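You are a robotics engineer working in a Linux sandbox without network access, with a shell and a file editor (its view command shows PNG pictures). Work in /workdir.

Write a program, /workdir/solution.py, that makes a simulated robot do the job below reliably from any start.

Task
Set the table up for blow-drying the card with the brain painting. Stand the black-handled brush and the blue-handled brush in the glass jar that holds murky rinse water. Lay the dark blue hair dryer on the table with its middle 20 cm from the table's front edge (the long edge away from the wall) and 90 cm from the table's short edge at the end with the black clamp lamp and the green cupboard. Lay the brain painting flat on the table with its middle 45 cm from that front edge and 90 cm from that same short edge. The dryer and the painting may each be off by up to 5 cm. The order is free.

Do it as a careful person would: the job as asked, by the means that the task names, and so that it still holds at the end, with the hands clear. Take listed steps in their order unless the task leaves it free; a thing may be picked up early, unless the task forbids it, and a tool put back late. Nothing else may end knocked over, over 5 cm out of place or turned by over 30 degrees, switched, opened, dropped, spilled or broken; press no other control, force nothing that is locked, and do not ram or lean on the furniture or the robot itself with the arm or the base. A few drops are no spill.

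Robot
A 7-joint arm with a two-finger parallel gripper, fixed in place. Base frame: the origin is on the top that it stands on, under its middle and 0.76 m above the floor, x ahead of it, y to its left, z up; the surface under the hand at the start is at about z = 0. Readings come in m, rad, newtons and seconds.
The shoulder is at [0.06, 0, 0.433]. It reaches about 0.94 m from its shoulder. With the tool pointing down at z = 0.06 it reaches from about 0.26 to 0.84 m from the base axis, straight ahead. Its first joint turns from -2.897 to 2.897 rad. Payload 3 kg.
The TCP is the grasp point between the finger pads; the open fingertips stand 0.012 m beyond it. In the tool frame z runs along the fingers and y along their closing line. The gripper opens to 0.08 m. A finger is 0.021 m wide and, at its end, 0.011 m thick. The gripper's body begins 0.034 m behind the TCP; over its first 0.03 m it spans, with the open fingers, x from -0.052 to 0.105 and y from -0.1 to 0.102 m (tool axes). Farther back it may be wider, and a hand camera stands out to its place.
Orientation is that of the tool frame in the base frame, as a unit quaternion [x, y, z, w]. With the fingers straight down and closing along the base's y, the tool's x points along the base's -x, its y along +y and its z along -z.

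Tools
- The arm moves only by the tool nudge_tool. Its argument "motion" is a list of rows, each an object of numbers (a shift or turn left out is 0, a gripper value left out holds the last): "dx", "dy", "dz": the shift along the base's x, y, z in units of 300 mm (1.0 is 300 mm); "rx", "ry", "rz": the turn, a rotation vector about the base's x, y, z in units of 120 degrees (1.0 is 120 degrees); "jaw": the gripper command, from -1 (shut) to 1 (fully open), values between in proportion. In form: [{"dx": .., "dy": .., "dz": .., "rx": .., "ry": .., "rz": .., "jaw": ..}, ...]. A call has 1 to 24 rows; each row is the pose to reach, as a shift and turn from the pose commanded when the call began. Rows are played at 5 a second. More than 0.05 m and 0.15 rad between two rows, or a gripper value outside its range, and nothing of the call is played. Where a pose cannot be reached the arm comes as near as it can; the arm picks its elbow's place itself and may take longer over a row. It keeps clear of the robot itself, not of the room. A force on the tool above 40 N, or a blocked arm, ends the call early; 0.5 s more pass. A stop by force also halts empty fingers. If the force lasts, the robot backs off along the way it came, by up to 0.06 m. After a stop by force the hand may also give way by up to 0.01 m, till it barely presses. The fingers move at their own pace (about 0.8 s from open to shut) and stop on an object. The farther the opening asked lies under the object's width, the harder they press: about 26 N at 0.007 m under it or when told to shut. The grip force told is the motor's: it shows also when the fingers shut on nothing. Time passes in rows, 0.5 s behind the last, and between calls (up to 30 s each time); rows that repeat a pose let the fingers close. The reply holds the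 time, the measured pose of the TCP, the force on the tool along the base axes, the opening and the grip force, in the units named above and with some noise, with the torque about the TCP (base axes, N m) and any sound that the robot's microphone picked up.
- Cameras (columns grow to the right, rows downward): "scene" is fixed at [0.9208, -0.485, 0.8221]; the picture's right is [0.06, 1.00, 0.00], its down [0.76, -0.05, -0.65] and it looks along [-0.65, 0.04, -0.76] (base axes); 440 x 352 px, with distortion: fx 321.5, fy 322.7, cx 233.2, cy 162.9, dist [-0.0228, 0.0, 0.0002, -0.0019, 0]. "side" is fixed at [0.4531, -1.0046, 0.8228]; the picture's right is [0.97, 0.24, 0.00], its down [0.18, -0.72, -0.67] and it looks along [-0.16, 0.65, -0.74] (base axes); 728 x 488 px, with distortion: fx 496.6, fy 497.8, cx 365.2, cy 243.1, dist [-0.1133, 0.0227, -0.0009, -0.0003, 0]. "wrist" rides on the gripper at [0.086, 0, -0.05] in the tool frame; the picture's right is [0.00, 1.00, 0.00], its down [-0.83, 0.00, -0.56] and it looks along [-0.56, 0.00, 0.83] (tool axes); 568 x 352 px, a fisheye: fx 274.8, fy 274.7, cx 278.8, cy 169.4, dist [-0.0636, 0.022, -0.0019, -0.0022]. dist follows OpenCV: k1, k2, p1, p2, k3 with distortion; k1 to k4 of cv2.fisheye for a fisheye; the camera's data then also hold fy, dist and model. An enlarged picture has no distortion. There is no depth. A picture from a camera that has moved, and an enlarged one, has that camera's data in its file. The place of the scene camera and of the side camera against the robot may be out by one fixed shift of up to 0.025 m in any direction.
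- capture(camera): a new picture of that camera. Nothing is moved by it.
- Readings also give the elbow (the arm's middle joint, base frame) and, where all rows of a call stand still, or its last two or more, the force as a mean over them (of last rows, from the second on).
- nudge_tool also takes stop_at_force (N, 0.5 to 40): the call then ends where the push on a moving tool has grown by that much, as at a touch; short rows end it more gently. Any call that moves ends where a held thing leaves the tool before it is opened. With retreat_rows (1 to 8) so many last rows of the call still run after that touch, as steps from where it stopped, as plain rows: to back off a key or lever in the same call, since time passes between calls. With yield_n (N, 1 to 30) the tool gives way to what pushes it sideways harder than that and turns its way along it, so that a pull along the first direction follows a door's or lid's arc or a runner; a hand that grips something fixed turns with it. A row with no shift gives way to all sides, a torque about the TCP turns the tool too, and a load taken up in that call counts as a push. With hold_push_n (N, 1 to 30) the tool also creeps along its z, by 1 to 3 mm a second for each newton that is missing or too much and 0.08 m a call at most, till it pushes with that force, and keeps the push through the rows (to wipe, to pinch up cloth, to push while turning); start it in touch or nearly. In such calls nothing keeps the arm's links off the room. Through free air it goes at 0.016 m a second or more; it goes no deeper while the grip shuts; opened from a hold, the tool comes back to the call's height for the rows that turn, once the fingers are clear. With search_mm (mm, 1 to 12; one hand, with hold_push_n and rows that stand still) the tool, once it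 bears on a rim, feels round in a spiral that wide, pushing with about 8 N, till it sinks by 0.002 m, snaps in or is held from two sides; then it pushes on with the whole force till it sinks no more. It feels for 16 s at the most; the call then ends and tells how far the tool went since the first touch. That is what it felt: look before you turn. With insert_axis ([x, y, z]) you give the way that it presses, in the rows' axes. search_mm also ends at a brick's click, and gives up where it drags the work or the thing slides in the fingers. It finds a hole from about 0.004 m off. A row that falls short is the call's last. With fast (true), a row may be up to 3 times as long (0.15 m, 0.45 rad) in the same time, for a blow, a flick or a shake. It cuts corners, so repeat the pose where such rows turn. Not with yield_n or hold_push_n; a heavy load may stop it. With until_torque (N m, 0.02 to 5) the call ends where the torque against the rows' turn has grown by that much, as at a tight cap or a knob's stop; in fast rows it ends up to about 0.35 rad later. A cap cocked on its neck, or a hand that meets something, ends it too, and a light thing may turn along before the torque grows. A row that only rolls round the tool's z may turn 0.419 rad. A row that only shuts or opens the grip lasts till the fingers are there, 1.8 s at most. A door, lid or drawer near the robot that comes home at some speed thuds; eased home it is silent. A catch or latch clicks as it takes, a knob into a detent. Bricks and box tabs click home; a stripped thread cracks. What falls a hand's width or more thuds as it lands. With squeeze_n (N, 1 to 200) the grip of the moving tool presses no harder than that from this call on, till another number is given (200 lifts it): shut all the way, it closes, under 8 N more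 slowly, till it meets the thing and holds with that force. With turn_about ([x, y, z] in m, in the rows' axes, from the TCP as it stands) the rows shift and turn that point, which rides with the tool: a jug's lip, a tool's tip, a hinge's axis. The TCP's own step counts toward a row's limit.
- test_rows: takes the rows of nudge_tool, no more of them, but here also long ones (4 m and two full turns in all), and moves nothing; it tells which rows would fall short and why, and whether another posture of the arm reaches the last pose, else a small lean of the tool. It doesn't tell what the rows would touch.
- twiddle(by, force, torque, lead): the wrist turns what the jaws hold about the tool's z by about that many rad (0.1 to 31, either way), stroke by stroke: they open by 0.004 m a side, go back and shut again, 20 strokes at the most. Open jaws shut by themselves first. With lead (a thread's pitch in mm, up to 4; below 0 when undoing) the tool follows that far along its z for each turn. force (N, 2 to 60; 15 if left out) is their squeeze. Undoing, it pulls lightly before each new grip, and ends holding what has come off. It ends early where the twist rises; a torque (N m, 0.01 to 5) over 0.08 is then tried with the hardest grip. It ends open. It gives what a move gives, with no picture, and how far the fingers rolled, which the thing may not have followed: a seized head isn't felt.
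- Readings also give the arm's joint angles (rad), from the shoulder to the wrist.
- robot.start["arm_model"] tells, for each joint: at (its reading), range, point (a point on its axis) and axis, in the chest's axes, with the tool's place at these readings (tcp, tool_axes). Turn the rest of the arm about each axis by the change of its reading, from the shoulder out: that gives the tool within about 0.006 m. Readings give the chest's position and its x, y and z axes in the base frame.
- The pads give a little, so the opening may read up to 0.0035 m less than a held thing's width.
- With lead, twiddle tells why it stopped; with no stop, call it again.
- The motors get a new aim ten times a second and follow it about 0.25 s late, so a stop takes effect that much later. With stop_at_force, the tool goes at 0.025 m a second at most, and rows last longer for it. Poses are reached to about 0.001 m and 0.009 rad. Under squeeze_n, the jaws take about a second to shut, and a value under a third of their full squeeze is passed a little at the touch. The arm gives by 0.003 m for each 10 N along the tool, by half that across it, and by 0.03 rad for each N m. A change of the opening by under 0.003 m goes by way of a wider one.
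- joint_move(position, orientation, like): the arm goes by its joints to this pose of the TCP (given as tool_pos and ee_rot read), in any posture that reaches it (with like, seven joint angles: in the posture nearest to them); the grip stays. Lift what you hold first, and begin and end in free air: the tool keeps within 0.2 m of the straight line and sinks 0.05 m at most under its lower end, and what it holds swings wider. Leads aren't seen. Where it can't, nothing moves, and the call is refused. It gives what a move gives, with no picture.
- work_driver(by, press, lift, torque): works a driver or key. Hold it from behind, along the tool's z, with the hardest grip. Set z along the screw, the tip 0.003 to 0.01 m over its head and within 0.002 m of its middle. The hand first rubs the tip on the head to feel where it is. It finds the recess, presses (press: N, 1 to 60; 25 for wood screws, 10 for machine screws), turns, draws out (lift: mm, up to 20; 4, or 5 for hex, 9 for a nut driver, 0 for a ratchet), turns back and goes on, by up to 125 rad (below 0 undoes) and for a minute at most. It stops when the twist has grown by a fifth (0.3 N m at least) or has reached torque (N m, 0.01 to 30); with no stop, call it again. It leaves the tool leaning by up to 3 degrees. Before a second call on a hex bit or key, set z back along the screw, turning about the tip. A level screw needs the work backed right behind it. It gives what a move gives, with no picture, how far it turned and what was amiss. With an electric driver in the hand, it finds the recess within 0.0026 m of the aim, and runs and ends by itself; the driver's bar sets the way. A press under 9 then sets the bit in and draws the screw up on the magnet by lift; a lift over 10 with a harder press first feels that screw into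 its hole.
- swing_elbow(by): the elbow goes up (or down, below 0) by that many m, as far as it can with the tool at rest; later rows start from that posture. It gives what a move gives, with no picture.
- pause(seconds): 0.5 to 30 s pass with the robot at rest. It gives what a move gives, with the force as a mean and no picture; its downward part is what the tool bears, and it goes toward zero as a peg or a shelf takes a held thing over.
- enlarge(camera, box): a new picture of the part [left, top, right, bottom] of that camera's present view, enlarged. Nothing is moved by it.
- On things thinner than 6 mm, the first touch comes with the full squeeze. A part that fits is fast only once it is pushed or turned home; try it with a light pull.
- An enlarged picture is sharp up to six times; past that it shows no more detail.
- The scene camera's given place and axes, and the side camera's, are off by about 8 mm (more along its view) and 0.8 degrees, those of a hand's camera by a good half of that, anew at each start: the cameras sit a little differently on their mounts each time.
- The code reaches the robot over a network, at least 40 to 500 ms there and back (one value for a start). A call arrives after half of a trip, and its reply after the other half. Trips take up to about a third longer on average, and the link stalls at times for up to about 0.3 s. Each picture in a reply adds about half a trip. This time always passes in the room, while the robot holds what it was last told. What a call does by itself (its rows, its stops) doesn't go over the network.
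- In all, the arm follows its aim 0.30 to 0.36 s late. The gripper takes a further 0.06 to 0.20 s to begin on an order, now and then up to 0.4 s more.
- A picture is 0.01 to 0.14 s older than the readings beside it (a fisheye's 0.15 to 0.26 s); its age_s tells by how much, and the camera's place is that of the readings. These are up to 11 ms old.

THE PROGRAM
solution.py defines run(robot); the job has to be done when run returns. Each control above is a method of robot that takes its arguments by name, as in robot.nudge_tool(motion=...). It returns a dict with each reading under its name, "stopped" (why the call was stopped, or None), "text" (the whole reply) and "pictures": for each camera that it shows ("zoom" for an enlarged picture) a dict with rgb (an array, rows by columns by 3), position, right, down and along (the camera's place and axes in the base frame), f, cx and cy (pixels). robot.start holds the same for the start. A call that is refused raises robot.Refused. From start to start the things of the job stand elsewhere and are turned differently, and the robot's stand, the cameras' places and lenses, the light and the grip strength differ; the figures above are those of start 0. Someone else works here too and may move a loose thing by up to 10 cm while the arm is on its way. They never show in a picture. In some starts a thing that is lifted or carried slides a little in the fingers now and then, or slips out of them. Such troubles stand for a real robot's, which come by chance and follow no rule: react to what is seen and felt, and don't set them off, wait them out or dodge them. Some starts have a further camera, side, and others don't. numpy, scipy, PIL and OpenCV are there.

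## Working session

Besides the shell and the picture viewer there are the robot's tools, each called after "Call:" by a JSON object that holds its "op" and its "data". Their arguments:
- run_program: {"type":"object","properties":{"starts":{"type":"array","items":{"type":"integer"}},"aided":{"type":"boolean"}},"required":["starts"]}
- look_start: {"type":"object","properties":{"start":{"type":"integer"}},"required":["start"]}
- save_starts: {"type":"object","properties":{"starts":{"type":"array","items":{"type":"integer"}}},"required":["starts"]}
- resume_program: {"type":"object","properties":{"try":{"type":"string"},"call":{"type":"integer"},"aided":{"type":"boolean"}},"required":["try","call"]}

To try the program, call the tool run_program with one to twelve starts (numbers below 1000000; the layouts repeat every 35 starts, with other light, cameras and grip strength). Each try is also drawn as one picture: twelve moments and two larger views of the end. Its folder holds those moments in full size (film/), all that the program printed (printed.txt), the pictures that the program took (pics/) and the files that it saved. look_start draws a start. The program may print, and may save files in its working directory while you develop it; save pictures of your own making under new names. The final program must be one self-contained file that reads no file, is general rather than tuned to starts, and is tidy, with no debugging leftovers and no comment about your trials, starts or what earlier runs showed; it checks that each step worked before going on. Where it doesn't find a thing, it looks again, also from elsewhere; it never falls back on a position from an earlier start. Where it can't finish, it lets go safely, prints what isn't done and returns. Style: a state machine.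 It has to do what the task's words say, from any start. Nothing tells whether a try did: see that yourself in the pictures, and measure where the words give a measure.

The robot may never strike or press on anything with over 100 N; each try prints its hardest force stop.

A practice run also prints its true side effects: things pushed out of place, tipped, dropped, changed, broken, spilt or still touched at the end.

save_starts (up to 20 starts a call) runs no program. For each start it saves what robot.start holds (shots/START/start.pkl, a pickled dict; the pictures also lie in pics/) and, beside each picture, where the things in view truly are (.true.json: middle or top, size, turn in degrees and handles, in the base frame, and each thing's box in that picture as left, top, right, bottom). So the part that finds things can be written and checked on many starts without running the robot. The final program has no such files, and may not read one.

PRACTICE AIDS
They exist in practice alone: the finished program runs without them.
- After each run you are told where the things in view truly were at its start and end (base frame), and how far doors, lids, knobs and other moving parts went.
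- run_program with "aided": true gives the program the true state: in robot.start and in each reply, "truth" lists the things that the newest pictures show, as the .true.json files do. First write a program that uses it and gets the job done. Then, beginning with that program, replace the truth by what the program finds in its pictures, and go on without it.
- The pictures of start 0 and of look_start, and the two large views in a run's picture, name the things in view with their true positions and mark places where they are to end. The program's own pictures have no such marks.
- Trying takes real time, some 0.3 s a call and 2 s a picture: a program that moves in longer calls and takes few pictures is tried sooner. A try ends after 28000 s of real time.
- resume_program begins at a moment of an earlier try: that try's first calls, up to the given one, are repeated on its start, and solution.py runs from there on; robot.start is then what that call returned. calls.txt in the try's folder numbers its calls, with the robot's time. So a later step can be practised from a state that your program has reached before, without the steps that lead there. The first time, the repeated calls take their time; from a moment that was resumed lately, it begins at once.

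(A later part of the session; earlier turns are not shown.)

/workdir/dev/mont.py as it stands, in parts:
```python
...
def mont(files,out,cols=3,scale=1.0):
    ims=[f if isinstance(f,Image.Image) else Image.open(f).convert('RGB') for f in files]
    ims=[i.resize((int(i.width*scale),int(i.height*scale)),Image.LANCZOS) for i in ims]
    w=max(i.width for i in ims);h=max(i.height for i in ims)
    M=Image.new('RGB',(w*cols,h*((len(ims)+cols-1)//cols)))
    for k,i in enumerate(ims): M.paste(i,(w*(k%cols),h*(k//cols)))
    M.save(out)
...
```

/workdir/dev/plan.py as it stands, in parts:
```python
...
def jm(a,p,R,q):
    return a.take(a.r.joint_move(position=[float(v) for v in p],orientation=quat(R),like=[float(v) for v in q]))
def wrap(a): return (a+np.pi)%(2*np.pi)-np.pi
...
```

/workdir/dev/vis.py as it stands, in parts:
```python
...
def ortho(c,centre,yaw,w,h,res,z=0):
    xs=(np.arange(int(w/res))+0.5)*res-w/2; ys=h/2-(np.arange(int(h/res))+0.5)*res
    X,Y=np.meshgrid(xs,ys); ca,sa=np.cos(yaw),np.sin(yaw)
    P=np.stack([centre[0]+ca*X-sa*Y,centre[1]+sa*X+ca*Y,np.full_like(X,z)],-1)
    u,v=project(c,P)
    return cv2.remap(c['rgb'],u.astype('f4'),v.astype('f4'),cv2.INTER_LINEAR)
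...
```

View /workdir/tmp/a.png

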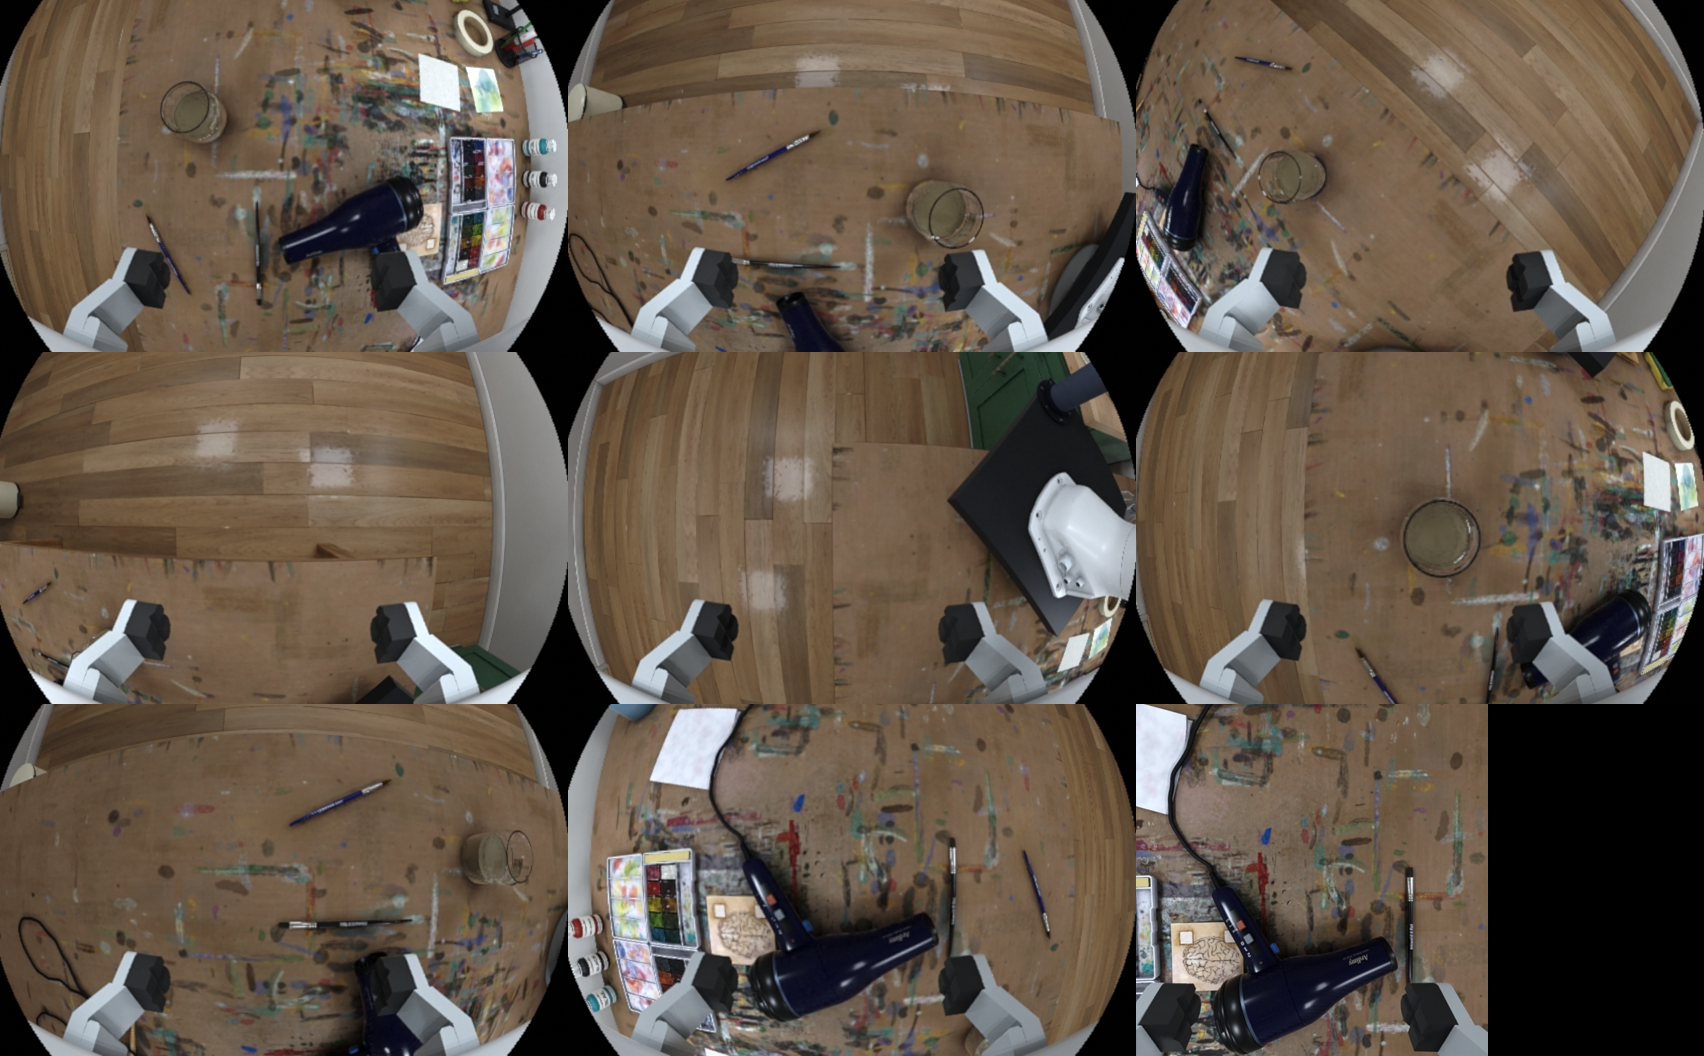

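Call:
{"op": "run_program", "data": {"starts": [41,46,48,51,55,56,57,58,44], "aided": true}}

```text
start 41: the program ran to its end; ended at 55 s after 31 calls; force stops 0; side effects: none; picture: runs/009_start41/film.png
truly, at the start (base frame, m): flat brush middle [0.368, -0.551, 0.004], turned -45.0 degrees; rinse water jar middle [0.158, -0.564, 0.053], turned -156.0 degrees; round brush middle [0.263, -0.725, 0.004], turned -140.0 degrees; hair dryer middle [0.589, -0.516, 0.046], turned 47.0 degrees; work table front strip top [0.265, -0.654, 0.0], turned -45.0 degrees; brain painting middle [0.553, -0.32, 0.001]; paint-stained table middle top [0.439, -0.368, 0.0], turned -45.0 degrees; black lamp head middle [0.442, -0.039, 0.422], turned to -0.0 degrees (shut -25.0, open 40.0); white lamp head middle [0.846, -0.311, 0.442], turned to -0.0 degrees (shut -25.0, open 40.0); bottle cap middle [0.728, -0.014, 0.099], turned -30.0 degrees; sap green paint pan middle [0.552, -0.161, 0.008], turned -43.0 degrees; violet paint pan middle [0.534, -0.144, 0.008], turned -43.0 degrees; burnt sienna paint pan middle [0.57, -0.178, 0.008], turned -43.0 degrees; bottle cap middle [0.675, 0.039, 0.099], turned -30.0 degrees; indigo paint pan middle [0.516, -0.128, 0.008], turned -43.0 degrees; speckled paint box middle [0.561, -0.165, 0.009], turned -43.0 degrees
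truly, at the end (base frame, m): flat brush middle [0.368, -0.551, 0.004], turned -45.0 degrees; rinse water jar middle [0.158, -0.564, 0.053], turned -156.0 degrees; round brush middle [0.263, -0.725, 0.004], turned -140.0 degrees; hair dryer middle [0.589, -0.516, 0.046], turned 47.0 degrees; work table front strip top [0.265, -0.654, 0.0], turned -45.0 degrees; brain painting middle [0.553, -0.32, 0.001]; paint-stained table middle top [0.439, -0.368, 0.0], turned -45.0 degrees; dryer filter lid middle [0.613, -0.385, 0.047], turned to -0.0 degrees (shut 0.0, open 110.0); cool shot button middle [0.601, -0.484, 0.031], slid to -0.0 (shut 0.0, open 0.004); dryer speed switch middle [0.636, -0.485, 0.045], slid to -0.0 (shut 0.0, open 0.016); dryer heat switch middle [0.653, -0.495, 0.041], slid to 0.016 (shut 0.0, open 0.016); yellow ochre paint pan middle [0.659, -0.261, 0.008], turned -43.0 degrees; olive green paint pan middle [0.641, -0.244, 0.008], turned -43.0 degrees; sepia paint pan middle [0.677, -0.278, 0.008], turned -43.0 degrees; paint box with a sponge middle [0.668, -0.265, 0.009], turned -43.0 degrees; viridian paint pan middle [0.623, -0.228, 0.008], turned -43.0 degrees
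truly, parts that move: black lamp head turns from -25 (shut) to 40 (open) degrees: -0 at the start, -0 to -0 on the way, -0 at the end; white lamp head turns from -25 (shut) to 40 (open) degrees: -0 at the start, -0 to -0 on the way, -0 at the end; cool shot button slides from 0 (shut) to 4 (open) mm: -0 at the start, -0 to -0 on the way, -0 at the end; dryer filter lid turns from 0 (shut) to 110 (open) degrees: -0 at the start, -0 to -0 on the way, -0 at the end; dryer speed switch slides from 0 (shut) to 16 (open) mm: -0 at the start, -0 to -0 on the way, -0 at the end; dryer heat switch slides from 0 (shut) to 16 (open) mm: 16 at the start, 16 to 16 on the way, 16 at the end

start 46: the program ran to its end; ended at 48 s after 31 calls; force stops 0; side effects: none; picture: runs/009_start46/film.png
truly, at the start (base frame, m): flat brush middle [0.39, -0.564, 0.004], turned -28.0 degrees; rinse water jar middle [0.052, -0.39, 0.053], turned 49.0 degrees; round brush middle [0.128, -0.597, 0.004], turned 52.0 degrees; hair dryer middle [0.533, -0.433, 0.046], turned -124.0 degrees; work table front strip top [0.265, -0.654, 0.0], turned -45.0 degrees; brain painting middle [0.553, -0.32, 0.001]; paint-stained table middle top [0.439, -0.368, 0.0], turned -45.0 degrees; black lamp head middle [0.442, -0.039, 0.422], turned to -0.0 degrees (shut -25.0, open 40.0); white lamp head middle [0.846, -0.311, 0.442], turned to -0.0 degrees (shut -25.0, open 40.0); sap green paint pan middle [0.552, -0.161, 0.008], turned -43.0 degrees; burnt sienna paint pan middle [0.57, -0.178, 0.008], turned -43.0 degrees; violet paint pan middle [0.534, -0.144, 0.008], turned -43.0 degrees; lamp black paint pan middle [0.588, -0.195, 0.008], turned -43.0 degrees; speckled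 paint box middle [0.561, -0.165, 0.009], turned -43.0 degrees; indigo paint pan middle [0.516, -0.128, 0.008], turned -43.0 degrees; crimson paint pan middle [0.576, -0.135, 0.008], turned -43.0 degrees
truly, at the end (base frame, m): flat brush middle [0.39, -0.564, 0.004], turned -28.0 degrees; rinse water jar middle [0.052, -0.39, 0.053], turned 49.0 degrees; round brush middle [0.128, -0.597, 0.004], turned 52.0 degrees; hair dryer middle [0.533, -0.433, 0.046], turned -124.0 degrees; work table front strip top [0.265, -0.654, 0.0], turned -45.0 degrees; brain painting middle [0.553, -0.32, 0.001]; paint-stained table middle top [0.439, -0.368, 0.0], turned -45.0 degrees; dryer speed switch middle [0.492, -0.471, 0.045], slid to -0.0 (shut 0.0, open 0.016); dryer heat switch middle [0.473, -0.463, 0.041], slid to 0.016 (shut 0.0, open 0.016); cool shot button middle [0.526, -0.466, 0.031], slid to -0.0 (shut 0.0, open 0.004); dryer filter lid middle [0.529, -0.566, 0.047], turned to -0.0 degrees (shut 0.0, open 110.0); yellow ochre paint pan middle [0.659, -0.261, 0.008], turned -43.0 degrees; olive green paint pan middle [0.641, -0.244, 0.008], turned -43.0 degrees; sepia paint pan middle [0.677, -0.278, 0.008], turned -43.0 degrees; paint box with a sponge middle [0.668, -0.265, 0.009], turned -43.0 degrees; viridian paint pan middle [0.623, -0.228, 0.008], turned -43.0 degrees
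truly, parts that move: black lamp head turns from -25 (shut) to 40 (open) degrees: -0 at the start, -0 to -0 on the way, -0 at the end; white lamp head turns from -25 (shut) to 40 (open) degrees: -0 at the start, -0 to -0 on the way, -0 at the end; dryer heat switch slides from 0 (shut) to 16 (open) mm: 16 at the start, 16 to 16 on the way, 16 at the end; dryer speed switch slides from 0 (shut) to 16 (open) mm: -0 at the start, -0 to -0 on the way, -0 at the end; cool shot button slides from 0 (shut) to 4 (open) mm: -0 at the start, -0 to -0 on the way, -0 at the end; dryer filter lid turns from 0 (shut) to 110 (open) degrees: -0 at the start, -0 to -0 on the way, -0 at the end

start 48: the program ran to its end; ended at 46 s after 30 calls; force stops 0; side effects: none; picture: runs/009_start48/film.png
truly, at the start (base frame, m): flat brush middle [0.287, -0.457, 0.004], turned -29.0 degrees; rinse water jar middle [-0.008, -0.388, 0.053], turned -29.0 degrees; round brush middle [0.32, -0.612, 0.004], turned -70.0 degrees; hair dryer middle [0.532, -0.442, 0.071], turned 123.0 degrees; work table front strip top [0.265, -0.654, 0.0], turned -45.0 degrees; brain painting middle [0.557, -0.319, 0.001]; paint-stained table middle top [0.439, -0.368, 0.0], turned -45.0 degrees
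truly, at the end (base frame, m): flat brush middle [0.287, -0.457, 0.004], turned -29.0 degrees; rinse water jar middle [-0.008, -0.388, 0.053], turned -29.0 degrees; round brush middle [0.32, -0.612, 0.004], turned -70.0 degrees; hair dryer middle [0.532, -0.442, 0.071], turned 123.0 degrees; work table front strip top [0.265, -0.654, 0.0], turned -45.0 degrees; brain painting middle [0.557, -0.319, 0.001]; paint-stained table middle top [0.439, -0.368, 0.0], turned -45.0 degrees; dryer speed switch middle [0.513, -0.389, 0.074], slid to 0.0 (shut 0.0, open 0.016); dryer heat switch middle [0.528, -0.375, 0.078], slid to 0.016 (shut 0.0, open 0.016); cool shot button middle [0.509, -0.419, 0.052], slid to -0.0 (shut 0.0, open 0.004); dryer filter lid middle [0.415, -0.383, 0.047], turned to -0.0 degrees (shut 0.0, open 110.0); yellow ochre paint pan middle [0.659, -0.261, 0.008], turned -43.0 degrees; olive green paint pan middle [0.641, -0.244, 0.008], turned -43.0 degrees; sepia paint pan middle [0.677, -0.278, 0.008], turned -43.0 degrees; paint box with a sponge middle [0.668, -0.265, 0.009], turned -43.0 degrees; viridian paint pan middle [0.623, -0.228, 0.008], turned -43.0 degrees
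truly, parts that move: dryer filter lid turns from 0 (shut) to 110 (open) degrees: -0 at the start, -0 to -0 on the way, -0 at the end; black lamp head turns from -25 (shut) to 40 (open) degrees: -0 at the start, -0 to -0 on the way, -0 at the end; dryer speed switch slides from 0 (shut) to 16 (open) mm: 0 at the start, 0 to 0 on the way, 0 at the end; dryer heat switch slides from 0 (shut) to 16 (open) mm: 16 at the start, 16 to 16 on the way, 16 at the end; cool shot button slides from 0 (shut) to 4 (open) mm: -0 at the start, -0 to -0 on the way, -0 at the end

start 51: the program ran to its end; ended at 31 s after 28 calls; force stops 0; side effects: none; picture: runs/009_start51/film.png
truly, at the start (base frame, m): flat brush middle [0.309, 0.131, 0.004], turned -88.0 degrees; rinse water jar middle [0.241, -0.193, 0.053], turned 45.0 degrees; round brush middle [0.52, 0.175, 0.004], turned 45.0 degrees; hair dryer middle [0.502, 0.363, 0.046], turned 145.0 degrees; work table front strip top [0.513, 0.124, 0.0], turned 45.0 degrees; brain painting middle [0.179, 0.412, 0.001]; paint-stained table middle top [0.226, 0.297, 0.0], turned 45.0 degrees; white lamp head middle [0.17, 0.704, 0.442], turned to -0.0 degrees (shut -25.0, open 40.0); dryer filter lid middle [0.369, 0.369, 0.047], turned to -0.0 degrees (shut 0.0, open 110.0); black lamp head middle [-0.102, 0.301, 0.422], turned to -0.0 degrees (shut -25.0, open 40.0); yellow ochre paint pan middle [0.12, 0.518, 0.008], turned 47.0 degrees; olive green paint pan middle [0.103, 0.5, 0.008], turned 47.0 degrees; sepia paint pan middle [0.137, 0.536, 0.008], turned 47.0 degrees; viridian paint pan middle [0.086, 0.482, 0.008], turned 47.0 degrees; paint box with a sponge middle [0.124, 0.526, 0.009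], turned 47.0 degrees; white paint pan middle [0.154, 0.554, 0.008], turned 47.0 degrees
truly, at the end (base frame, m): flat brush middle [0.309, 0.131, 0.004], turned -88.0 degrees; rinse water jar middle [0.241, -0.193, 0.053], turned 45.0 degrees; round brush middle [0.52, 0.175, 0.004], turned 45.0 degrees; hair dryer middle [0.502, 0.363, 0.046], turned 145.0 degrees; work table front strip top [0.513, 0.124, 0.0], turned 45.0 degrees; brain painting middle [0.179, 0.412, 0.001]; paint-stained table middle top [0.226, 0.297, 0.0], turned 45.0 degrees; dryer filter lid middle [0.369, 0.369, 0.047], turned to -0.0 degrees (shut 0.0, open 110.0); dryer speed switch middle [0.465, 0.404, 0.045], slid to -0.0 (shut 0.0, open 0.016); cool shot button middle [0.469, 0.37, 0.031], slid to -0.0 (shut 0.0, open 0.004); dryer heat switch middle [0.473, 0.423, 0.041], slid to 0.016 (shut 0.0, open 0.016); yellow ochre paint pan middle [0.12, 0.518, 0.008], turned 47.0 degrees; olive green paint pan middle [0.103, 0.5, 0.008], turned 47.0 degrees; sepia paint pan middle [0.137, 0.536, 0.008], turned 47.0 degrees; paint box with a sponge middle [0.124, 0.526, 0.009], turned 47.0 degrees; viridian paint pan middle [0.086, 0.482, 0.008], turned 47.0 degrees
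truly, parts that move: white lamp head turns from -25 (shut) to 40 (open) degrees: -0 at the start, -0 to -0 on the way, -0 at the end; dryer filter lid turns from 0 (shut) to 110 (open) degrees: -0 at the start, -0 to -0 on the way, -0 at the end; black lamp head turns from -25 (shut) to 40 (open) degrees: -0 at the start, -0 to -0 on the way, -0 at the end; cool shot button slides from 0 (shut) to 4 (open) mm: -0 at the start, -0 to -0 on the way, -0 at the end; dryer heat switch slides from 0 (shut) to 16 (open) mm: 16 at the start, 16 to 16 on the way, 16 at the end; dryer speed switch slides from 0 (shut) to 16 (open) mm: -0 at the start, -0 to -0 on the way, -0 at the end
no pose [ 0.47 -0.04  0.45]

start 55: the program ran to its end; ended at 38 s after 31 calls; force stops 0; side effects: none; picture: runs/009_start55/film.png
truly, at the start (base frame, m): flat brush middle [0.423, -0.42, 0.004], turned -84.0 degrees; rinse water jar middle [0.098, -0.428, 0.053], turned -110.0 degrees; round brush middle [0.326, -0.712, 0.004], turned -122.0 degrees; hair dryer middle [0.569, -0.768, 0.046], turned 43.0 degrees; work table front strip top [0.265, -0.654, 0.0], turned -45.0 degrees; brain painting middle [0.553, -0.32, 0.001]; paint-stained table middle top [0.439, -0.368, 0.0], turned -45.0 degrees; black lamp head middle [0.442, -0.039, 0.422], turned to -0.0 degrees (shut -25.0, open 40.0); violet paint pan middle [0.534, -0.144, 0.008], turned -43.0 degrees; sap green paint pan middle [0.552, -0.161, 0.008], turned -43.0 degrees; indigo paint pan middle [0.516, -0.128, 0.008], turned -43.0 degrees; burnt sienna paint pan middle [0.57, -0.178, 0.008], turned -43.0 degrees; speckled paint box middle [0.561, -0.165, 0.009], turned -43.0 degrees; lamp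 black paint pan middle [0.588, -0.195, 0.008], turned -43.0 degrees; blank card middle [0.392, -0.074, 0.0]
truly, at the end (base frame, m): flat brush middle [0.423, -0.42, 0.004], turned -84.0 degrees; rinse water jar middle [0.098, -0.428, 0.053], turned -110.0 degrees; round brush middle [0.326, -0.712, 0.004], turned -122.0 degrees; hair dryer middle [0.569, -0.768, 0.046], turned 43.0 degrees; work table front strip top [0.265, -0.654, 0.0], turned -45.0 degrees; brain painting middle [0.553, -0.32, 0.001]; paint-stained table middle top [0.439, -0.368, 0.0], turned -45.0 degrees; dryer filter lid middle [0.603, -0.64, 0.047], turned to -0.0 degrees (shut 0.0, open 110.0); yellow ochre paint pan middle [0.659, -0.261, 0.008], turned -43.0 degrees; olive green paint pan middle [0.641, -0.244, 0.008], turned -43.0 degrees; sepia paint pan middle [0.677, -0.278, 0.008], turned -43.0 degrees; paint box with a sponge middle [0.668, -0.265, 0.009], turned -43.0 degrees; viridian paint pan middle [0.623, -0.228, 0.008], turned -43.0 degrees; white paint pan middle [0.695, -0.295, 0.008], turned -43.0 degrees; sponge strip middle [0.715, -0.307, 0.01]; lamp black paint pan middle [0.588, -0.195, 0.008], turned -43.0 degrees
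truly, parts that move: black lamp head turns from -25 (shut) to 40 (open) degrees: -0 at the start, -0 to -0 on the way, -0 at the end; dryer filter lid turns from 0 (shut) to 110 (open) degrees: -0 at the start, -0 to -0 on the way, -0 at the end; cool shot button slides from 0 (shut) to 4 (open) mm: -0 at the start, -0 to -0 on the way, -0 at the end; dryer speed switch slides from 0 (shut) to 16 (open) mm: -0 at the start, -0 to -0 on the way, -0 at the end; dryer heat switch slides from 0 (shut) to 16 (open) mm: 16 at the start, 16 to 16 on the way, 16 at the end

start 56: the program ran to its end; ended at 36 s after 28 calls; force stops 0; side effects: none; picture: runs/009_start56/film.png
truly, at the start (base frame, m): flat brush middle [0.39, 0.209, 0.004], turned -145.0 degrees; rinse water jar middle [0.412, -0.058, 0.053], turned -83.0 degrees; round brush middle [0.564, 0.055, 0.004], turned 82.0 degrees; hair dryer middle [0.223, 0.288, 0.046], turned 38.0 degrees; work table front strip top [0.513, 0.124, 0.0], turned 45.0 degrees; brain painting middle [0.178, 0.412, 0.001]; white lamp head middle [0.17, 0.704, 0.442], turned to -0.0 degrees (shut -25.0, open 40.0); dryer filter lid middle [0.268, 0.413, 0.047], turned to -0.0 degrees (shut 0.0, open 110.0); white paint pan middle [0.154, 0.554, 0.008], turned 47.0 degrees; sepia paint pan middle [0.137, 0.536, 0.008], turned 47.0 degrees; sponge strip middle [0.166, 0.574, 0.01]; yellow ochre paint pan middle [0.12, 0.518, 0.008], turned 47.0 degrees; paint box with a sponge middle [0.124, 0.526, 0.009], turned 47.0 degrees; olive green paint pan middle [0.103, 0.5, 0.008], turned 47.0 degrees; rose paint pan middle [0.128, 0.578, 0.008], turned 47.0 degrees; scarlet paint pan middle [0.111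, 0.56, 0.008], turned 47.0 degrees
truly, at the end (base frame, m): flat brush middle [0.39, 0.209, 0.004], turned -145.0 degrees; rinse water jar middle [0.412, -0.058, 0.053], turned -83.0 degrees; round brush middle [0.564, 0.055, 0.004], turned 82.0 degrees; hair dryer middle [0.223, 0.288, 0.046], turned 38.0 degrees; work table front strip top [0.513, 0.124, 0.0], turned 45.0 degrees; brain painting middle [0.178, 0.412, 0.001]; paint-stained table middle top [0.226, 0.297, 0.0], turned 45.0 degrees; dryer speed switch middle [0.274, 0.311, 0.045], slid to -0.0 (shut 0.0, open 0.016); dryer heat switch middle [0.289, 0.298, 0.041], slid to 0.016 (shut 0.0, open 0.016); dryer filter lid middle [0.268, 0.413, 0.047], turned to -0.0 degrees (shut 0.0, open 110.0); cool shot button middle [0.24, 0.318, 0.031], slid to -0.0 (shut 0.0, open 0.004); yellow ochre paint pan middle [0.12, 0.518, 0.008], turned 47.0 degrees; olive green paint pan middle [0.103, 0.5, 0.008], turned 47.0 degrees; sepia paint pan middle [0.137, 0.536, 0.008], turned 47.0 degrees; paint box with a sponge middle [0.124, 0.526, 0.009], turned 47.0 degrees; viridian paint pan middle [0.086, 0.482, 0.008], turned 47.0 degrees
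truly, parts that move: white lamp head turns from -25 (shut) to 40 (open) degrees: -0 at the start, -0 to -0 on the way, -0 at the end; dryer filter lid turns from 0 (shut) to 110 (open) degrees: -0 at the start, -0 to -0 on the way, -0 at the end; dryer heat switch slides from 0 (shut) to 16 (open) mm: 16 at the start, 16 to 16 on the way, 16 at the end; dryer speed switch slides from 0 (shut) to 16 (open) mm: -0 at the start, -0 to -0 on the way, -0 at the end; cool shot button slides from 0 (shut) to 4 (open) mm: -0 at the start, -0 to -0 on the way, -0 at the end
no pose [ 0.47 -0.04  0.45]

start 57: the program ran to its end; ended at 41 s after 31 calls; force stops 0; side effects: none; picture: runs/009_start57/film.png
truly, at the start (base frame, m): flat brush middle [0.41, -0.416, 0.004], turned 44.0 degrees; rinse water jar middle [0.194, -0.54, 0.053], turned -108.0 degrees; round brush middle [0.337, -0.723, 0.004], turned -179.0 degrees; hair dryer middle [0.623, -0.504, 0.046], turned 34.0 degrees; work table front strip top [0.265, -0.654, 0.0], turned -45.0 degrees; brain painting middle [0.553, -0.32, 0.001]; paint-stained table middle top [0.439, -0.368, 0.0], turned -45.0 degrees; black lamp head middle [0.442, -0.039, 0.422], turned to -0.0 degrees (shut -25.0, open 40.0)
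truly, at the end (base frame, m): flat brush middle [0.41, -0.416, 0.004], turned 44.0 degrees; rinse water jar middle [0.194, -0.54, 0.053], turned -108.0 degrees; round brush middle [0.337, -0.723, 0.004], turned -179.0 degrees; hair dryer middle [0.623, -0.504, 0.046], turned 34.0 degrees; work table front strip top [0.265, -0.654, 0.0], turned -45.0 degrees; brain painting middle [0.553, -0.32, 0.001]; paint-stained table middle top [0.439, -0.368, 0.0], turned -45.0 degrees; cool shot button middle [0.642, -0.476, 0.031], slid to -0.0 (shut 0.0, open 0.004); dryer speed switch middle [0.675, -0.485, 0.045], slid to -0.0 (shut 0.0, open 0.016); dryer filter lid middle [0.676, -0.383, 0.047], turned to -0.0 degrees (shut 0.0, open 110.0); dryer heat switch middle [0.69, -0.499, 0.041], slid to 0.016 (shut 0.0, open 0.016); yellow ochre paint pan middle [0.659, -0.261, 0.008], turned -43.0 degrees; olive green paint pan middle [0.641, -0.244, 0.008], turned -43.0 degrees; sepia paint pan middle [0.677, -0.278, 0.008], turned -43.0 degrees; paint box with a sponge middle [0.668, -0.265, 0.009], turned -43.0 degrees; viridian paint pan middle [0.623, -0.228, 0.008], turned -43.0 degrees
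truly, parts that move: black lamp head turns from -25 (shut) to 40 (open) degrees: -0 at the start, -0 to -0 on the way, -0 at the end; cool shot button slides from 0 (shut) to 4 (open) mm: -0 at the start, -0 to -0 on the way, -0 at the end; dryer speed switch slides from 0 (shut) to 16 (open) mm: -0 at the start, -0 to -0 on the way, -0 at the end; dryer heat switch slides from 0 (shut) to 16 (open) mm: 16 at the start, 16 to 16 on the way, 16 at the end; dryer filter lid turns from 0 (shut) to 110 (open) degrees: -0 at the start, -0 to -0 on the way, -0 at the end

start 58: the program ran to its end; ended at 44 s after 30 calls; force stops 0; side effects: none; picture: runs/009_start58/film.png
truly, at the start (base frame, m): flat brush middle [0.368, -0.552, 0.004], turned -45.0 degrees; rinse water jar middle [0.091, -0.547, 0.053], turned 175.0 degrees; round brush middle [0.222, -0.583, 0.004], turned 56.0 degrees; hair dryer middle [0.641, -0.521, 0.046], turned -135.0 degrees; work table front strip top [0.265, -0.654, 0.0], turned -45.0 degrees; brain painting middle [0.553, -0.32, 0.001]; paint-stained table middle top [0.438, -0.368, 0.0], turned -45.0 degrees
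truly, at the end (base frame, m): flat brush middle [0.368, -0.552, 0.004], turned -45.0 degrees; rinse water jar middle [0.091, -0.547, 0.053], turned 175.0 degrees; round brush middle [0.222, -0.583, 0.004], turned 56.0 degrees; hair dryer middle [0.641, -0.521, 0.046], turned -135.0 degrees; work table front strip top [0.265, -0.654, 0.0], turned -45.0 degrees; brain painting middle [0.553, -0.32, 0.001]; paint-stained table middle top [0.438, -0.368, 0.0], turned -45.0 degrees; dryer heat switch middle [0.576, -0.54, 0.041], slid to 0.016 (shut 0.0, open 0.016); dryer speed switch middle [0.593, -0.551, 0.045], slid to -0.0 (shut 0.0, open 0.016); cool shot button middle [0.628, -0.553, 0.031], slid to -0.0 (shut 0.0, open 0.004); dryer filter lid middle [0.612, -0.651, 0.047], turned to -0.0 degrees (shut 0.0, open 110.0); yellow ochre paint pan middle [0.659, -0.262, 0.008], turned -43.0 degrees; olive green paint pan middle [0.641, -0.245, 0.008], turned -43.0 degrees; sepia paint pan middle [0.677, -0.279, 0.008], turned -43.0 degrees; paint box with a sponge middle [0.668, -0.265, 0.009], turned -43.0 degrees; viridian paint pan middle [0.623, -0.228, 0.008], turned -43.0 degrees
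truly, parts that move: black lamp head turns from -25 (shut) to 40 (open) degrees: -0 at the start, -0 to -0 on the way, -0 at the end; dryer heat switch slides from 0 (shut) to 16 (open) mm: 16 at the start, 16 to 16 on the way, 16 at the end; dryer speed switch slides from 0 (shut) to 16 (open) mm: -0 at the start, -0 to -0 on the way, -0 at the end; dryer filter lid turns from 0 (shut) to 110 (open) degrees: -0 at the start, -0 to -0 on the way, -0 at the end; cool shot button slides from 0 (shut) to 4 (open) mm: -0 at the start, -0 to -0 on the way, -0 at the end

start 44: the program ran to its end; ended at 38 s after 30 calls; force stops 0; side effects: none; picture: runs/009_start44/film.png
truly, at the start (base frame, m): flat brush middle [0.259, -0.392, 0.004], turned 110.0 degrees; rinse water jar middle [0.098, -0.53, 0.053], turned -71.0 degrees; round brush middle [0.27, -0.573, 0.004], turned -48.0 degrees; hair dryer middle [0.588, -0.481, 0.051], turned 100.0 degrees; work table front strip top [0.265, -0.654, 0.0], turned -45.0 degrees; brain painting middle [0.552, -0.317, 0.001]; paint-stained table middle top [0.439, -0.368, 0.0], turned -45.0 degrees
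truly, at the end (base frame, m): flat brush middle [0.259, -0.392, 0.004], turned 110.0 degrees; rinse water jar middle [0.098, -0.53, 0.053], turned -71.0 degrees; round brush middle [0.27, -0.573, 0.004], turned -48.0 degrees; hair dryer middle [0.588, -0.481, 0.051], turned 100.0 degrees; work table front strip top [0.265, -0.654, 0.0], turned -45.0 degrees; brain painting middle [0.552, -0.317, 0.001]; paint-stained table middle top [0.439, -0.368, 0.0], turned -45.0 degrees; dryer filter lid middle [0.498, -0.383, 0.047], turned to -0.0 degrees (shut 0.0, open 110.0); dryer speed switch middle [0.591, -0.425, 0.051], slid to -0.0 (shut 0.0, open 0.016); cool shot button middle [0.571, -0.452, 0.035], slid to -0.0 (shut 0.0, open 0.004); dryer heat switch middle [0.61, -0.417, 0.048], slid to 0.016 (shut 0.0, open 0.016); yellow ochre paint pan middle [0.66, -0.261, 0.008], turned -43.0 degrees; olive green paint pan middle [0.642, -0.244, 0.008], turned -43.0 degrees; sepia paint pan middle [0.678, -0.278, 0.008], turned -43.0 degrees; viridian paint pan middle [0.624, -0.228, 0.008], turned -43.0 degrees; paint box with a sponge middle [0.669, -0.264, 0.009], turned -42.0 degrees
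truly, parts that move: dryer filter lid turns from 0 (shut) to 110 (open) degrees: -0 at the start, -0 to -0 on the way, -0 at the end; cool shot button slides from 0 (shut) to 4 (open) mm: -0 at the start, -0 to -0 on the way, -0 at the end; dryer speed switch slides from 0 (shut) to 16 (open) mm: -0 at the start, -0 to -0 on the way, -0 at the end; dryer heat switch slides from 0 (shut) to 16 (open) mm: 16 at the start, 16 to 16 on the way, 16 at the end; black lamp head turns from -25 (shut) to 40 (open) degrees: -0 at the start, -0 to -0 on the way, -0 at the end
```

```bash
cd /workdir; cat > dev/ds.py <<'EOF'
import glob,pickle,numpy as np
def surveys():
    out={}
    for f in sorted(glob.glob('/workdir/runs/00[89]_start*/survey.pkl')):
        s=int(f.split('start')[1].split('/')[0]); out[s]=f
    return out
def load(s):
    d=pickle.load(open(surveys()[s],'rb'))
    T={t['name']:t for t in d['start']['truth']}
    for sh in d['shots']: T.update({t['name']:t for t in sh['truth']})
    d['T']=T
    st=T['work table front strip']; a=np.radians(st['yaw'])
    R=np.array([[np.cos(a),-np.sin(a),0],[np.sin(a),np.cos(a),0],[0,0,1]])
    d['yaw']=a; d['R']=R; d['o']=np.array(st['top'])-R@[0.8,0.125,0]
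    return d
EOF
python3 -c "
import sys,pickle; sys.path.insert(0,'dev')
import vis,numpy as np,mont,ds
from PIL import Image
ims=[]
for s in ds.surveys():
    d=ds.load(s); o=[]
    for sh in d['shots'][::3]+[dict(pic=d['start']['pictures']['scene'])]:
        p=sh['pic']['rgb'].reshape(-1,3).astype(float); m=(p[:,0]>1.12*p[:,1])&(p[:,1]>1.12*p[:,2])&(p[:,0]>50)
        o.append('%s %.2f'%(np.median(p[m],0).astype(int),m.mean()))
    print(s,*o)
    ims.append(Image.fromarray(vis.ortho(d['shots'][-2]['pic'],d['o']+d['R']@[0.85,0.37,0],d['yaw'],0.8,0.75,0.002,0.01)))
mont.mont(ims,'tmp/a.png',4)
"
```

```text
0 [114  93  72] 0.57 [117  94  71] 0.73 [130 107  86] 0.79 [116  95  74] 0.49 [129 104  80] 0.54
2 [126  97  74] 0.61 [117  89  66] 0.68 [122  94  71] 0.74 [137 107  86] 0.55 [115  89  67] 0.63
3 [118  87  66] 0.66 [114  82  59] 0.74 [138 102  78] 0.86 [125  93  70] 0.57 [126  97  73] 0.56
41 [115  87  64] 0.64 [108  81  57] 0.74 [144 110  84] 0.86 [119  91  67] 0.56 [117  92  69] 0.59
44 [120  91  66] 0.66 [122  91  64] 0.76 [133 101  76] 0.87 [123  93  68] 0.58 [124  95  69] 0.52
46 [130  97  72] 0.63 [104  76  53] 0.74 [146 110  84] 0.86 [134 101  76] 0.56 [129 102  79] 0.54
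48 [104  79  59] 0.61 [110  83  60] 0.74 [133 102  79] 0.85 [119  92  69] 0.53 [116  91  67] 0.59
51 [112  88  68] 0.58 [108  85  64] 0.67 [115  92  71] 0.69 [129 104  84] 0.49 [121  94  72] 0.54
55 [140 104  78] 0.69 [110  78  54] 0.77 [154 114  86] 0.88 [164 123  94] 0.61 [134 103  78] 0.63
56 [106  79  57] 0.62 [110  81  58] 0.68 [103  76  56] 0.74 [141 108  84] 0.59 [110  84  62] 0.49
57 [107  80  59] 0.64 [103  77  55] 0.74 [120  91  70] 0.85 [101  76  56] 0.56 [120  92  69] 0.62
58 [137 102  77] 0.66 [127  93  67] 0.75 [131  97  74] 0.86 [132  99  75] 0.59 [136 105  81] 0.62
```

View /workdir/tmp/a.png

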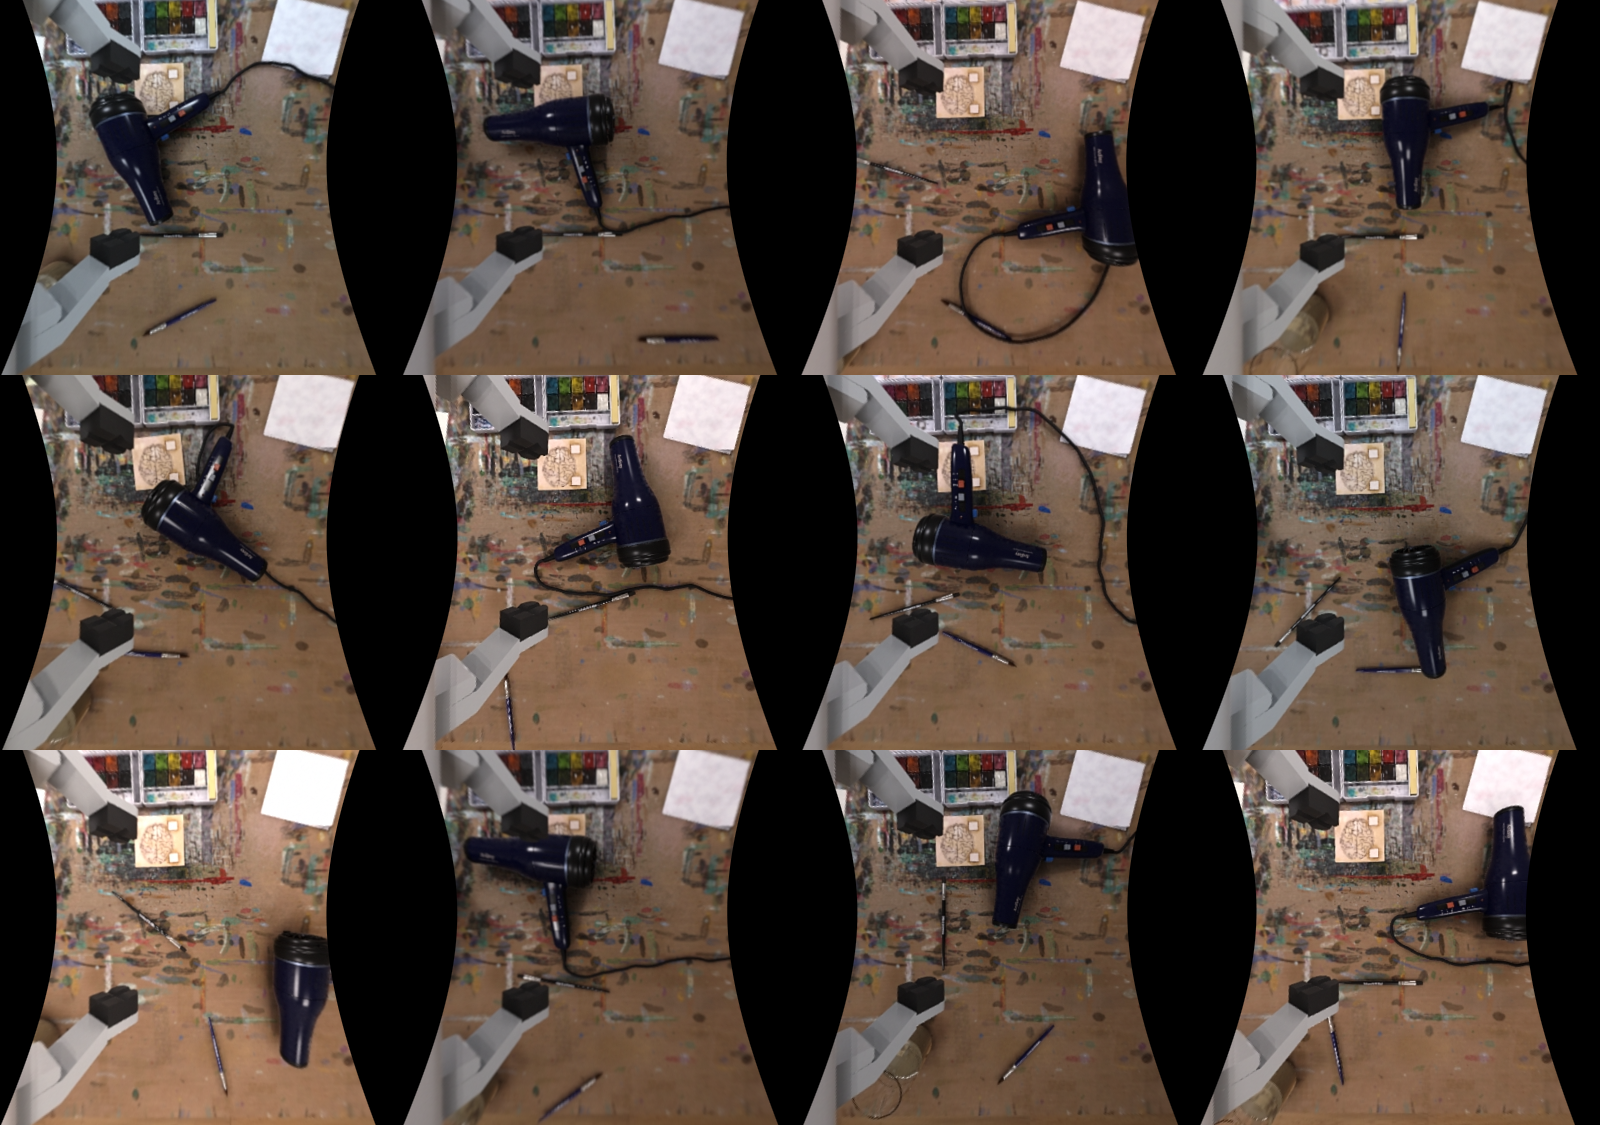

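```bash
cd /workdir; cat > dev/sight.py <<'EOF'
import itertools
import warnings
from dataclasses import dataclass

import cv2
import numpy as np
from scipy.optimize import least_squares
from scipy.spatial.transform import Rotation

UP = np.array([0.0, 0.0, 1.0])
FLAT = np.array([1.0, 1.0, 0.0])
WOOD = np.array([125.0, 95.0, 71.0])


def about_z(angle):
    return Rotation.from_euler("z", angle).as_matrix()


def heading(angle):
    return np.stack([np.cos(angle), np.sin(angle), np.zeros_like(angle, float)], -1)


def unit(vector):
    return vector / np.linalg.norm(vector, axis=-1, keepdims=True)


def wrap(angle):
    return (angle + np.pi) % (2 * np.pi) - np.pi


def span(half, step):
    return np.arange(-round(half / step), round(half / step) + 1) * step


def plane(centre, yaw, half_length, half_width, step):
    """Points of a level grid: columns run along the yaw, rows across it."""
    return (centre + span(half_length, step)[None, :, None] * heading(yaw)
            + span(half_width, step)[:, None, None] * heading(yaw + np.pi / 2))


class View:
    """A picture, balanced on the colour of the wood, and the camera that took it."""

    def __init__(self, picture):
        self.lens = picture
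        self.place = np.array(picture["position"], float)
        self.axes = np.array([picture[key] for key in ("right", "down", "along")], float)
        rgb = picture["rgb"].astype(np.float32)
        red, green, blue = np.moveaxis(rgb, -1, 0)
        wood = (red > 1.1 * green) & (green > 1.1 * blue) & (red > 50)
        gain = WOOD / np.median(rgb[wood], 0) if wood.mean() > 0.1 else 1.0
        self.rgb = (rgb * gain).astype(np.float32)

    def remount(self, error):
        """Correct the camera's pose by a shift and a turn in its own axes."""
        self.place = self.place + error[:3] @ self.axes
        self.axes = Rotation.from_rotvec(error[3:]).as_matrix() @ self.axes

    def hide_hand(self, position, rotation, opening):
        inner = opening / 2 - 0.006
        outline = np.array([(x, y, z) for x in (-0.016, 0.016) for y, z in (
            (inner, 0.018), (inner + 0.024, 0.018), (inner, -0.04), (inner + 0.045, -0.012), (inner + 0.06, -0.04))])
        palm = np.array([(x, y, z) for x in (-0.03, 0.03) for y in (0.0, 0.05, 0.11) for z in (-0.03, -0.06)])
        for part, side in itertools.product((outline, palm), (1, -1)):
            pixels = self.pixels(position + (part * [1, side, 1]) @ rotation.T, limit=np.pi)
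            cv2.fillConvexPoly(self.rgb, cv2.convexHull(pixels.astype(np.int32)), (np.nan,) * 3)

    def pixels(self, points, limit=1.0):
        x, y, z = np.moveaxis((points - self.place) @ self.axes.T, -1, 0)
        lens, k = self.lens, self.lens.get("dist")
        radius = np.hypot(x, y) + 1e-9
        angle = np.arctan2(radius, z)
        if lens.get("model") == "fisheye":
            square = angle ** 2
            scale = angle * (1 + square * (k[0] + square * (k[1] + square * (k[2] + square * k[3])))) / radius
            a, b = x * scale, y * scale
        else:
            a, b = x / np.maximum(z, 0.01), y / np.maximum(z, 0.01)
            if k is not None:
                square = np.minimum(a * a + b * b, 2.0)
                scale = 1 + square * (k[0] + square * (k[1] + square * k[4]))
                a, b = (a * scale + 2 * k[2] * a * b + k[3] * (square + 2 * a * a),
                        b * scale + 2 * k[3] * a * b + k[2] * (square + 2 * b * b))
        pixels = np.stack([lens["cx"] + lens["f"] * a, lens["cy"] + lens.get("fy", lens["f"]) * b], -1)
        pixels[angle > limit] = -10.0
        return pixels.astype(np.float32)

    def colours(self, points):
        """The colours seen at an array of points; NaN where the picture does not show them."""
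        pixels = self.pixels(points).reshape(-1, points.shape[-2], 2)
        return cv2.remap(self.rgb, pixels, None, cv2.INTER_LINEAR, borderValue=(np.nan,) * 3).reshape(points.shape)


def shade(colours):
    """Logarithmic brightness, zero for bare wood."""
    return np.log((colours.mean(-1) + 15) / (WOOD.mean() + 15)).astype(np.float32)


def smooth(image, sigma):
    """Gaussian blur that leaves out, and keeps, the unseen pixels."""
    seen = np.isfinite(image).astype(np.float32)
    blurred = cv2.GaussianBlur(np.nan_to_num(image), (0, 0), sigma) / (cv2.GaussianBlur(seen, (0, 0), sigma) + 1e-6)
    return np.where(seen > 0, blurred, np.nan).astype(np.float32)


def mount_error(views, centre):
    """The hand camera's error of pose that best makes the table's stains coincide in all views."""
    step, half = 0.002, 0.45
    grid = plane(centre, 0.0, half, half, step)
    maps = [shade(view.colours(grid)) for view in views]
    inside = [cv2.erode(np.isfinite(image).astype(np.uint8), np.ones((25, 25))) for image in maps]
    maps = [np.nan_to_num(128 + 400 * (smooth(image, 0.8) - smooth(image, 6)), nan=128).clip(0, 255).astype(np.uint8)
            for image in maps]
    places, axes, rays = [], [], []
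    for a, b in itertools.combinations(range(len(views)), 2):
        marks = cv2.goodFeaturesToTrack(maps[a], 120, 0.02, 10, mask=inside[a] & inside[b])
        if marks is None:
            continue
        found, tracked, residue = cv2.calcOpticalFlowPyrLK(maps[a], maps[b], marks, None, winSize=(21, 21), maxLevel=1)
        good = (tracked[:, 0] > 0) & (residue[:, 0] < 12) & (np.linalg.norm(found - marks, axis=-1)[:, 0] < 15)
        for pair in np.hstack([marks, found])[good]:
            places.append([views[a].place, views[b].place])
            axes.append([views[a].axes, views[b].axes])
            rays.append(grid[0, 0] + np.column_stack([pair * step, [0, 0]]) - places[-1])
    if len(rays) < 60:
        return None
    places, axes = np.array(places), np.array(axes)
    rays = np.einsum("npij,npj->npi", axes, np.array(rays))

    def gaps(error):
        origin = places + error[:3] @ axes
        ray = np.einsum("npi,npij->npj", rays @ Rotation.from_rotvec(error[3:]).as_matrix(), axes)
        hit = origin - ray * (origin[..., 2:] / ray[..., 2:])
        return np.append((hit[:, 0] - hit[:, 1])[:, :2], 0.1 * error)

    error = np.zeros(6)
    for scale in (0.004, 0.001):
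        error = least_squares(gaps, error, loss="cauchy", f_scale=scale).x
    mount_error.info=(len(rays),np.median(np.abs(gaps(0*error))),np.median(np.abs(gaps(error))))
    return error
EOF
cat > dev/t1.py <<'EOF'
import sys; sys.path.insert(0,'/workdir/dev')
import ds,mont,time
from sight import *
from PIL import Image
np.set_printoptions(precision=1,suppress=True,linewidth=150)
def views(d,tags,err=None):
    out=[]
    for sh in d['shots']:
        if sh['tag'] in tags or sh['tag'][0] in tags:
            v=View(sh['pic']); v.hide_hand(sh['p'],sh['R'],sh['opening'])
            if err is not None: v.remount(err)
            out.append(v)
    return out
def im(x): return Image.fromarray(np.nan_to_num(x).clip(0,255).astype('u1'))
if __name__=='__main__':
    errs={}
    for s in ds.surveys():
        d=ds.load(s); t=time.time()
        e=mount_error(views(d,['V']),d['R']@[0.45,-0.15,0]); i=mount_error.info
        e2=mount_error(views(d,['V0','V1','V2','V3','V4']),d['R']@[0.45,-0.15,0])
        print(s,e[:3]*1000,np.degrees(e[3:]),i[0],np.array(i[1:])*1000,'|',(e2-e)[:3]*1000,np.degrees(e2-e)[3:],mount_error.info[0],round(time.time()-t,1))
        errs[s]=e
    import pickle; pickle.dump(errs,open('/workdir/tmp/errs.pkl','wb'))
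    mont.mont([im(v.rgb) for v in views(d,['V5','V6','Z6'])],'/workdir/tmp/a.png',3)
EOF
python3 dev/t1.py
```

```text
0 [5.  1.3 5.1] [0.1 0.  0. ] 785 [2.7 0.2] | [-0.   0.4 -0. ] [-0. -0. -0.] 272 1.9
2 [4.  0.7 0.1] [-0.2  0.1 -0.5] 429 [2.3 0.1] | [ 0.2  0.5 -0.4] [-0.1  0.   0. ] 79 1.6
3 [ 1.5  0.9 -2.1] [-0.2  0.2  0.1] 786 [0.8 0.2] | [ 0.  -0.1 -0.1] [ 0. -0.  0.] 281 2.0
41 [-1.9 -0.1 -3.1] [ 0.6  0.1 -0. ] 772 [2.9 0.2] | [ 0.3  0.6 -0.3] [-0.1  0.   0. ] 257 1.9
44 [ 2.2  0.5 12.3] [ 0.2 -0.2  0.2] 758 [5.2 0.2] | [-0.3  0.2 -0.2] [-0. -0.  0.] 256 1.8
46 [4.5 4.7 3.9] [0.1 0.2 0. ] 768 [4.1 0.3] | [-0.2  0.3 -0.3] [-0. -0. -0.] 292 1.8
48 [-1.7 -2.  -0.5] [0.2 0.1 0. ] 773 [1.6 0.2] | [-0.  -0.  -0.1] [ 0. -0. -0.] 238 1.7
51 [-1.6  2.8  2.4] [ 0.   0.3 -0.3] 424 [3.4 0.2] | [ 0.2  0.9 -0.2] [-0.1  0.   0. ] 70 1.2
55 [ 0.2 -1.   4.1] [ 0.3 -0.2 -0.3] 948 [1.4 0.2] | [ 0.  -0.2 -0. ] [ 0. -0.  0.] 335 1.6
56 [0.1 4.1 2. ] [ 0.1 -0.4  0.1] 506 [5.  0.3] | [ 0.3  0.4 -0.2] [-0.  0.  0.] 68 1.1
57 [ 4.5  1.1 -0.3] [-0.1  0.2 -0.2] 851 [1.9 0.3] | [0.2 0.2 0.1] [-0.  0. -0.] 301 1.7
58 [4.7 1.3 6.2] [ 0.  -0.6  0.2] 699 [5.  0.2] | [-0.2  0.2 -0.3] [-0. -0.  0.] 228 1.7
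```

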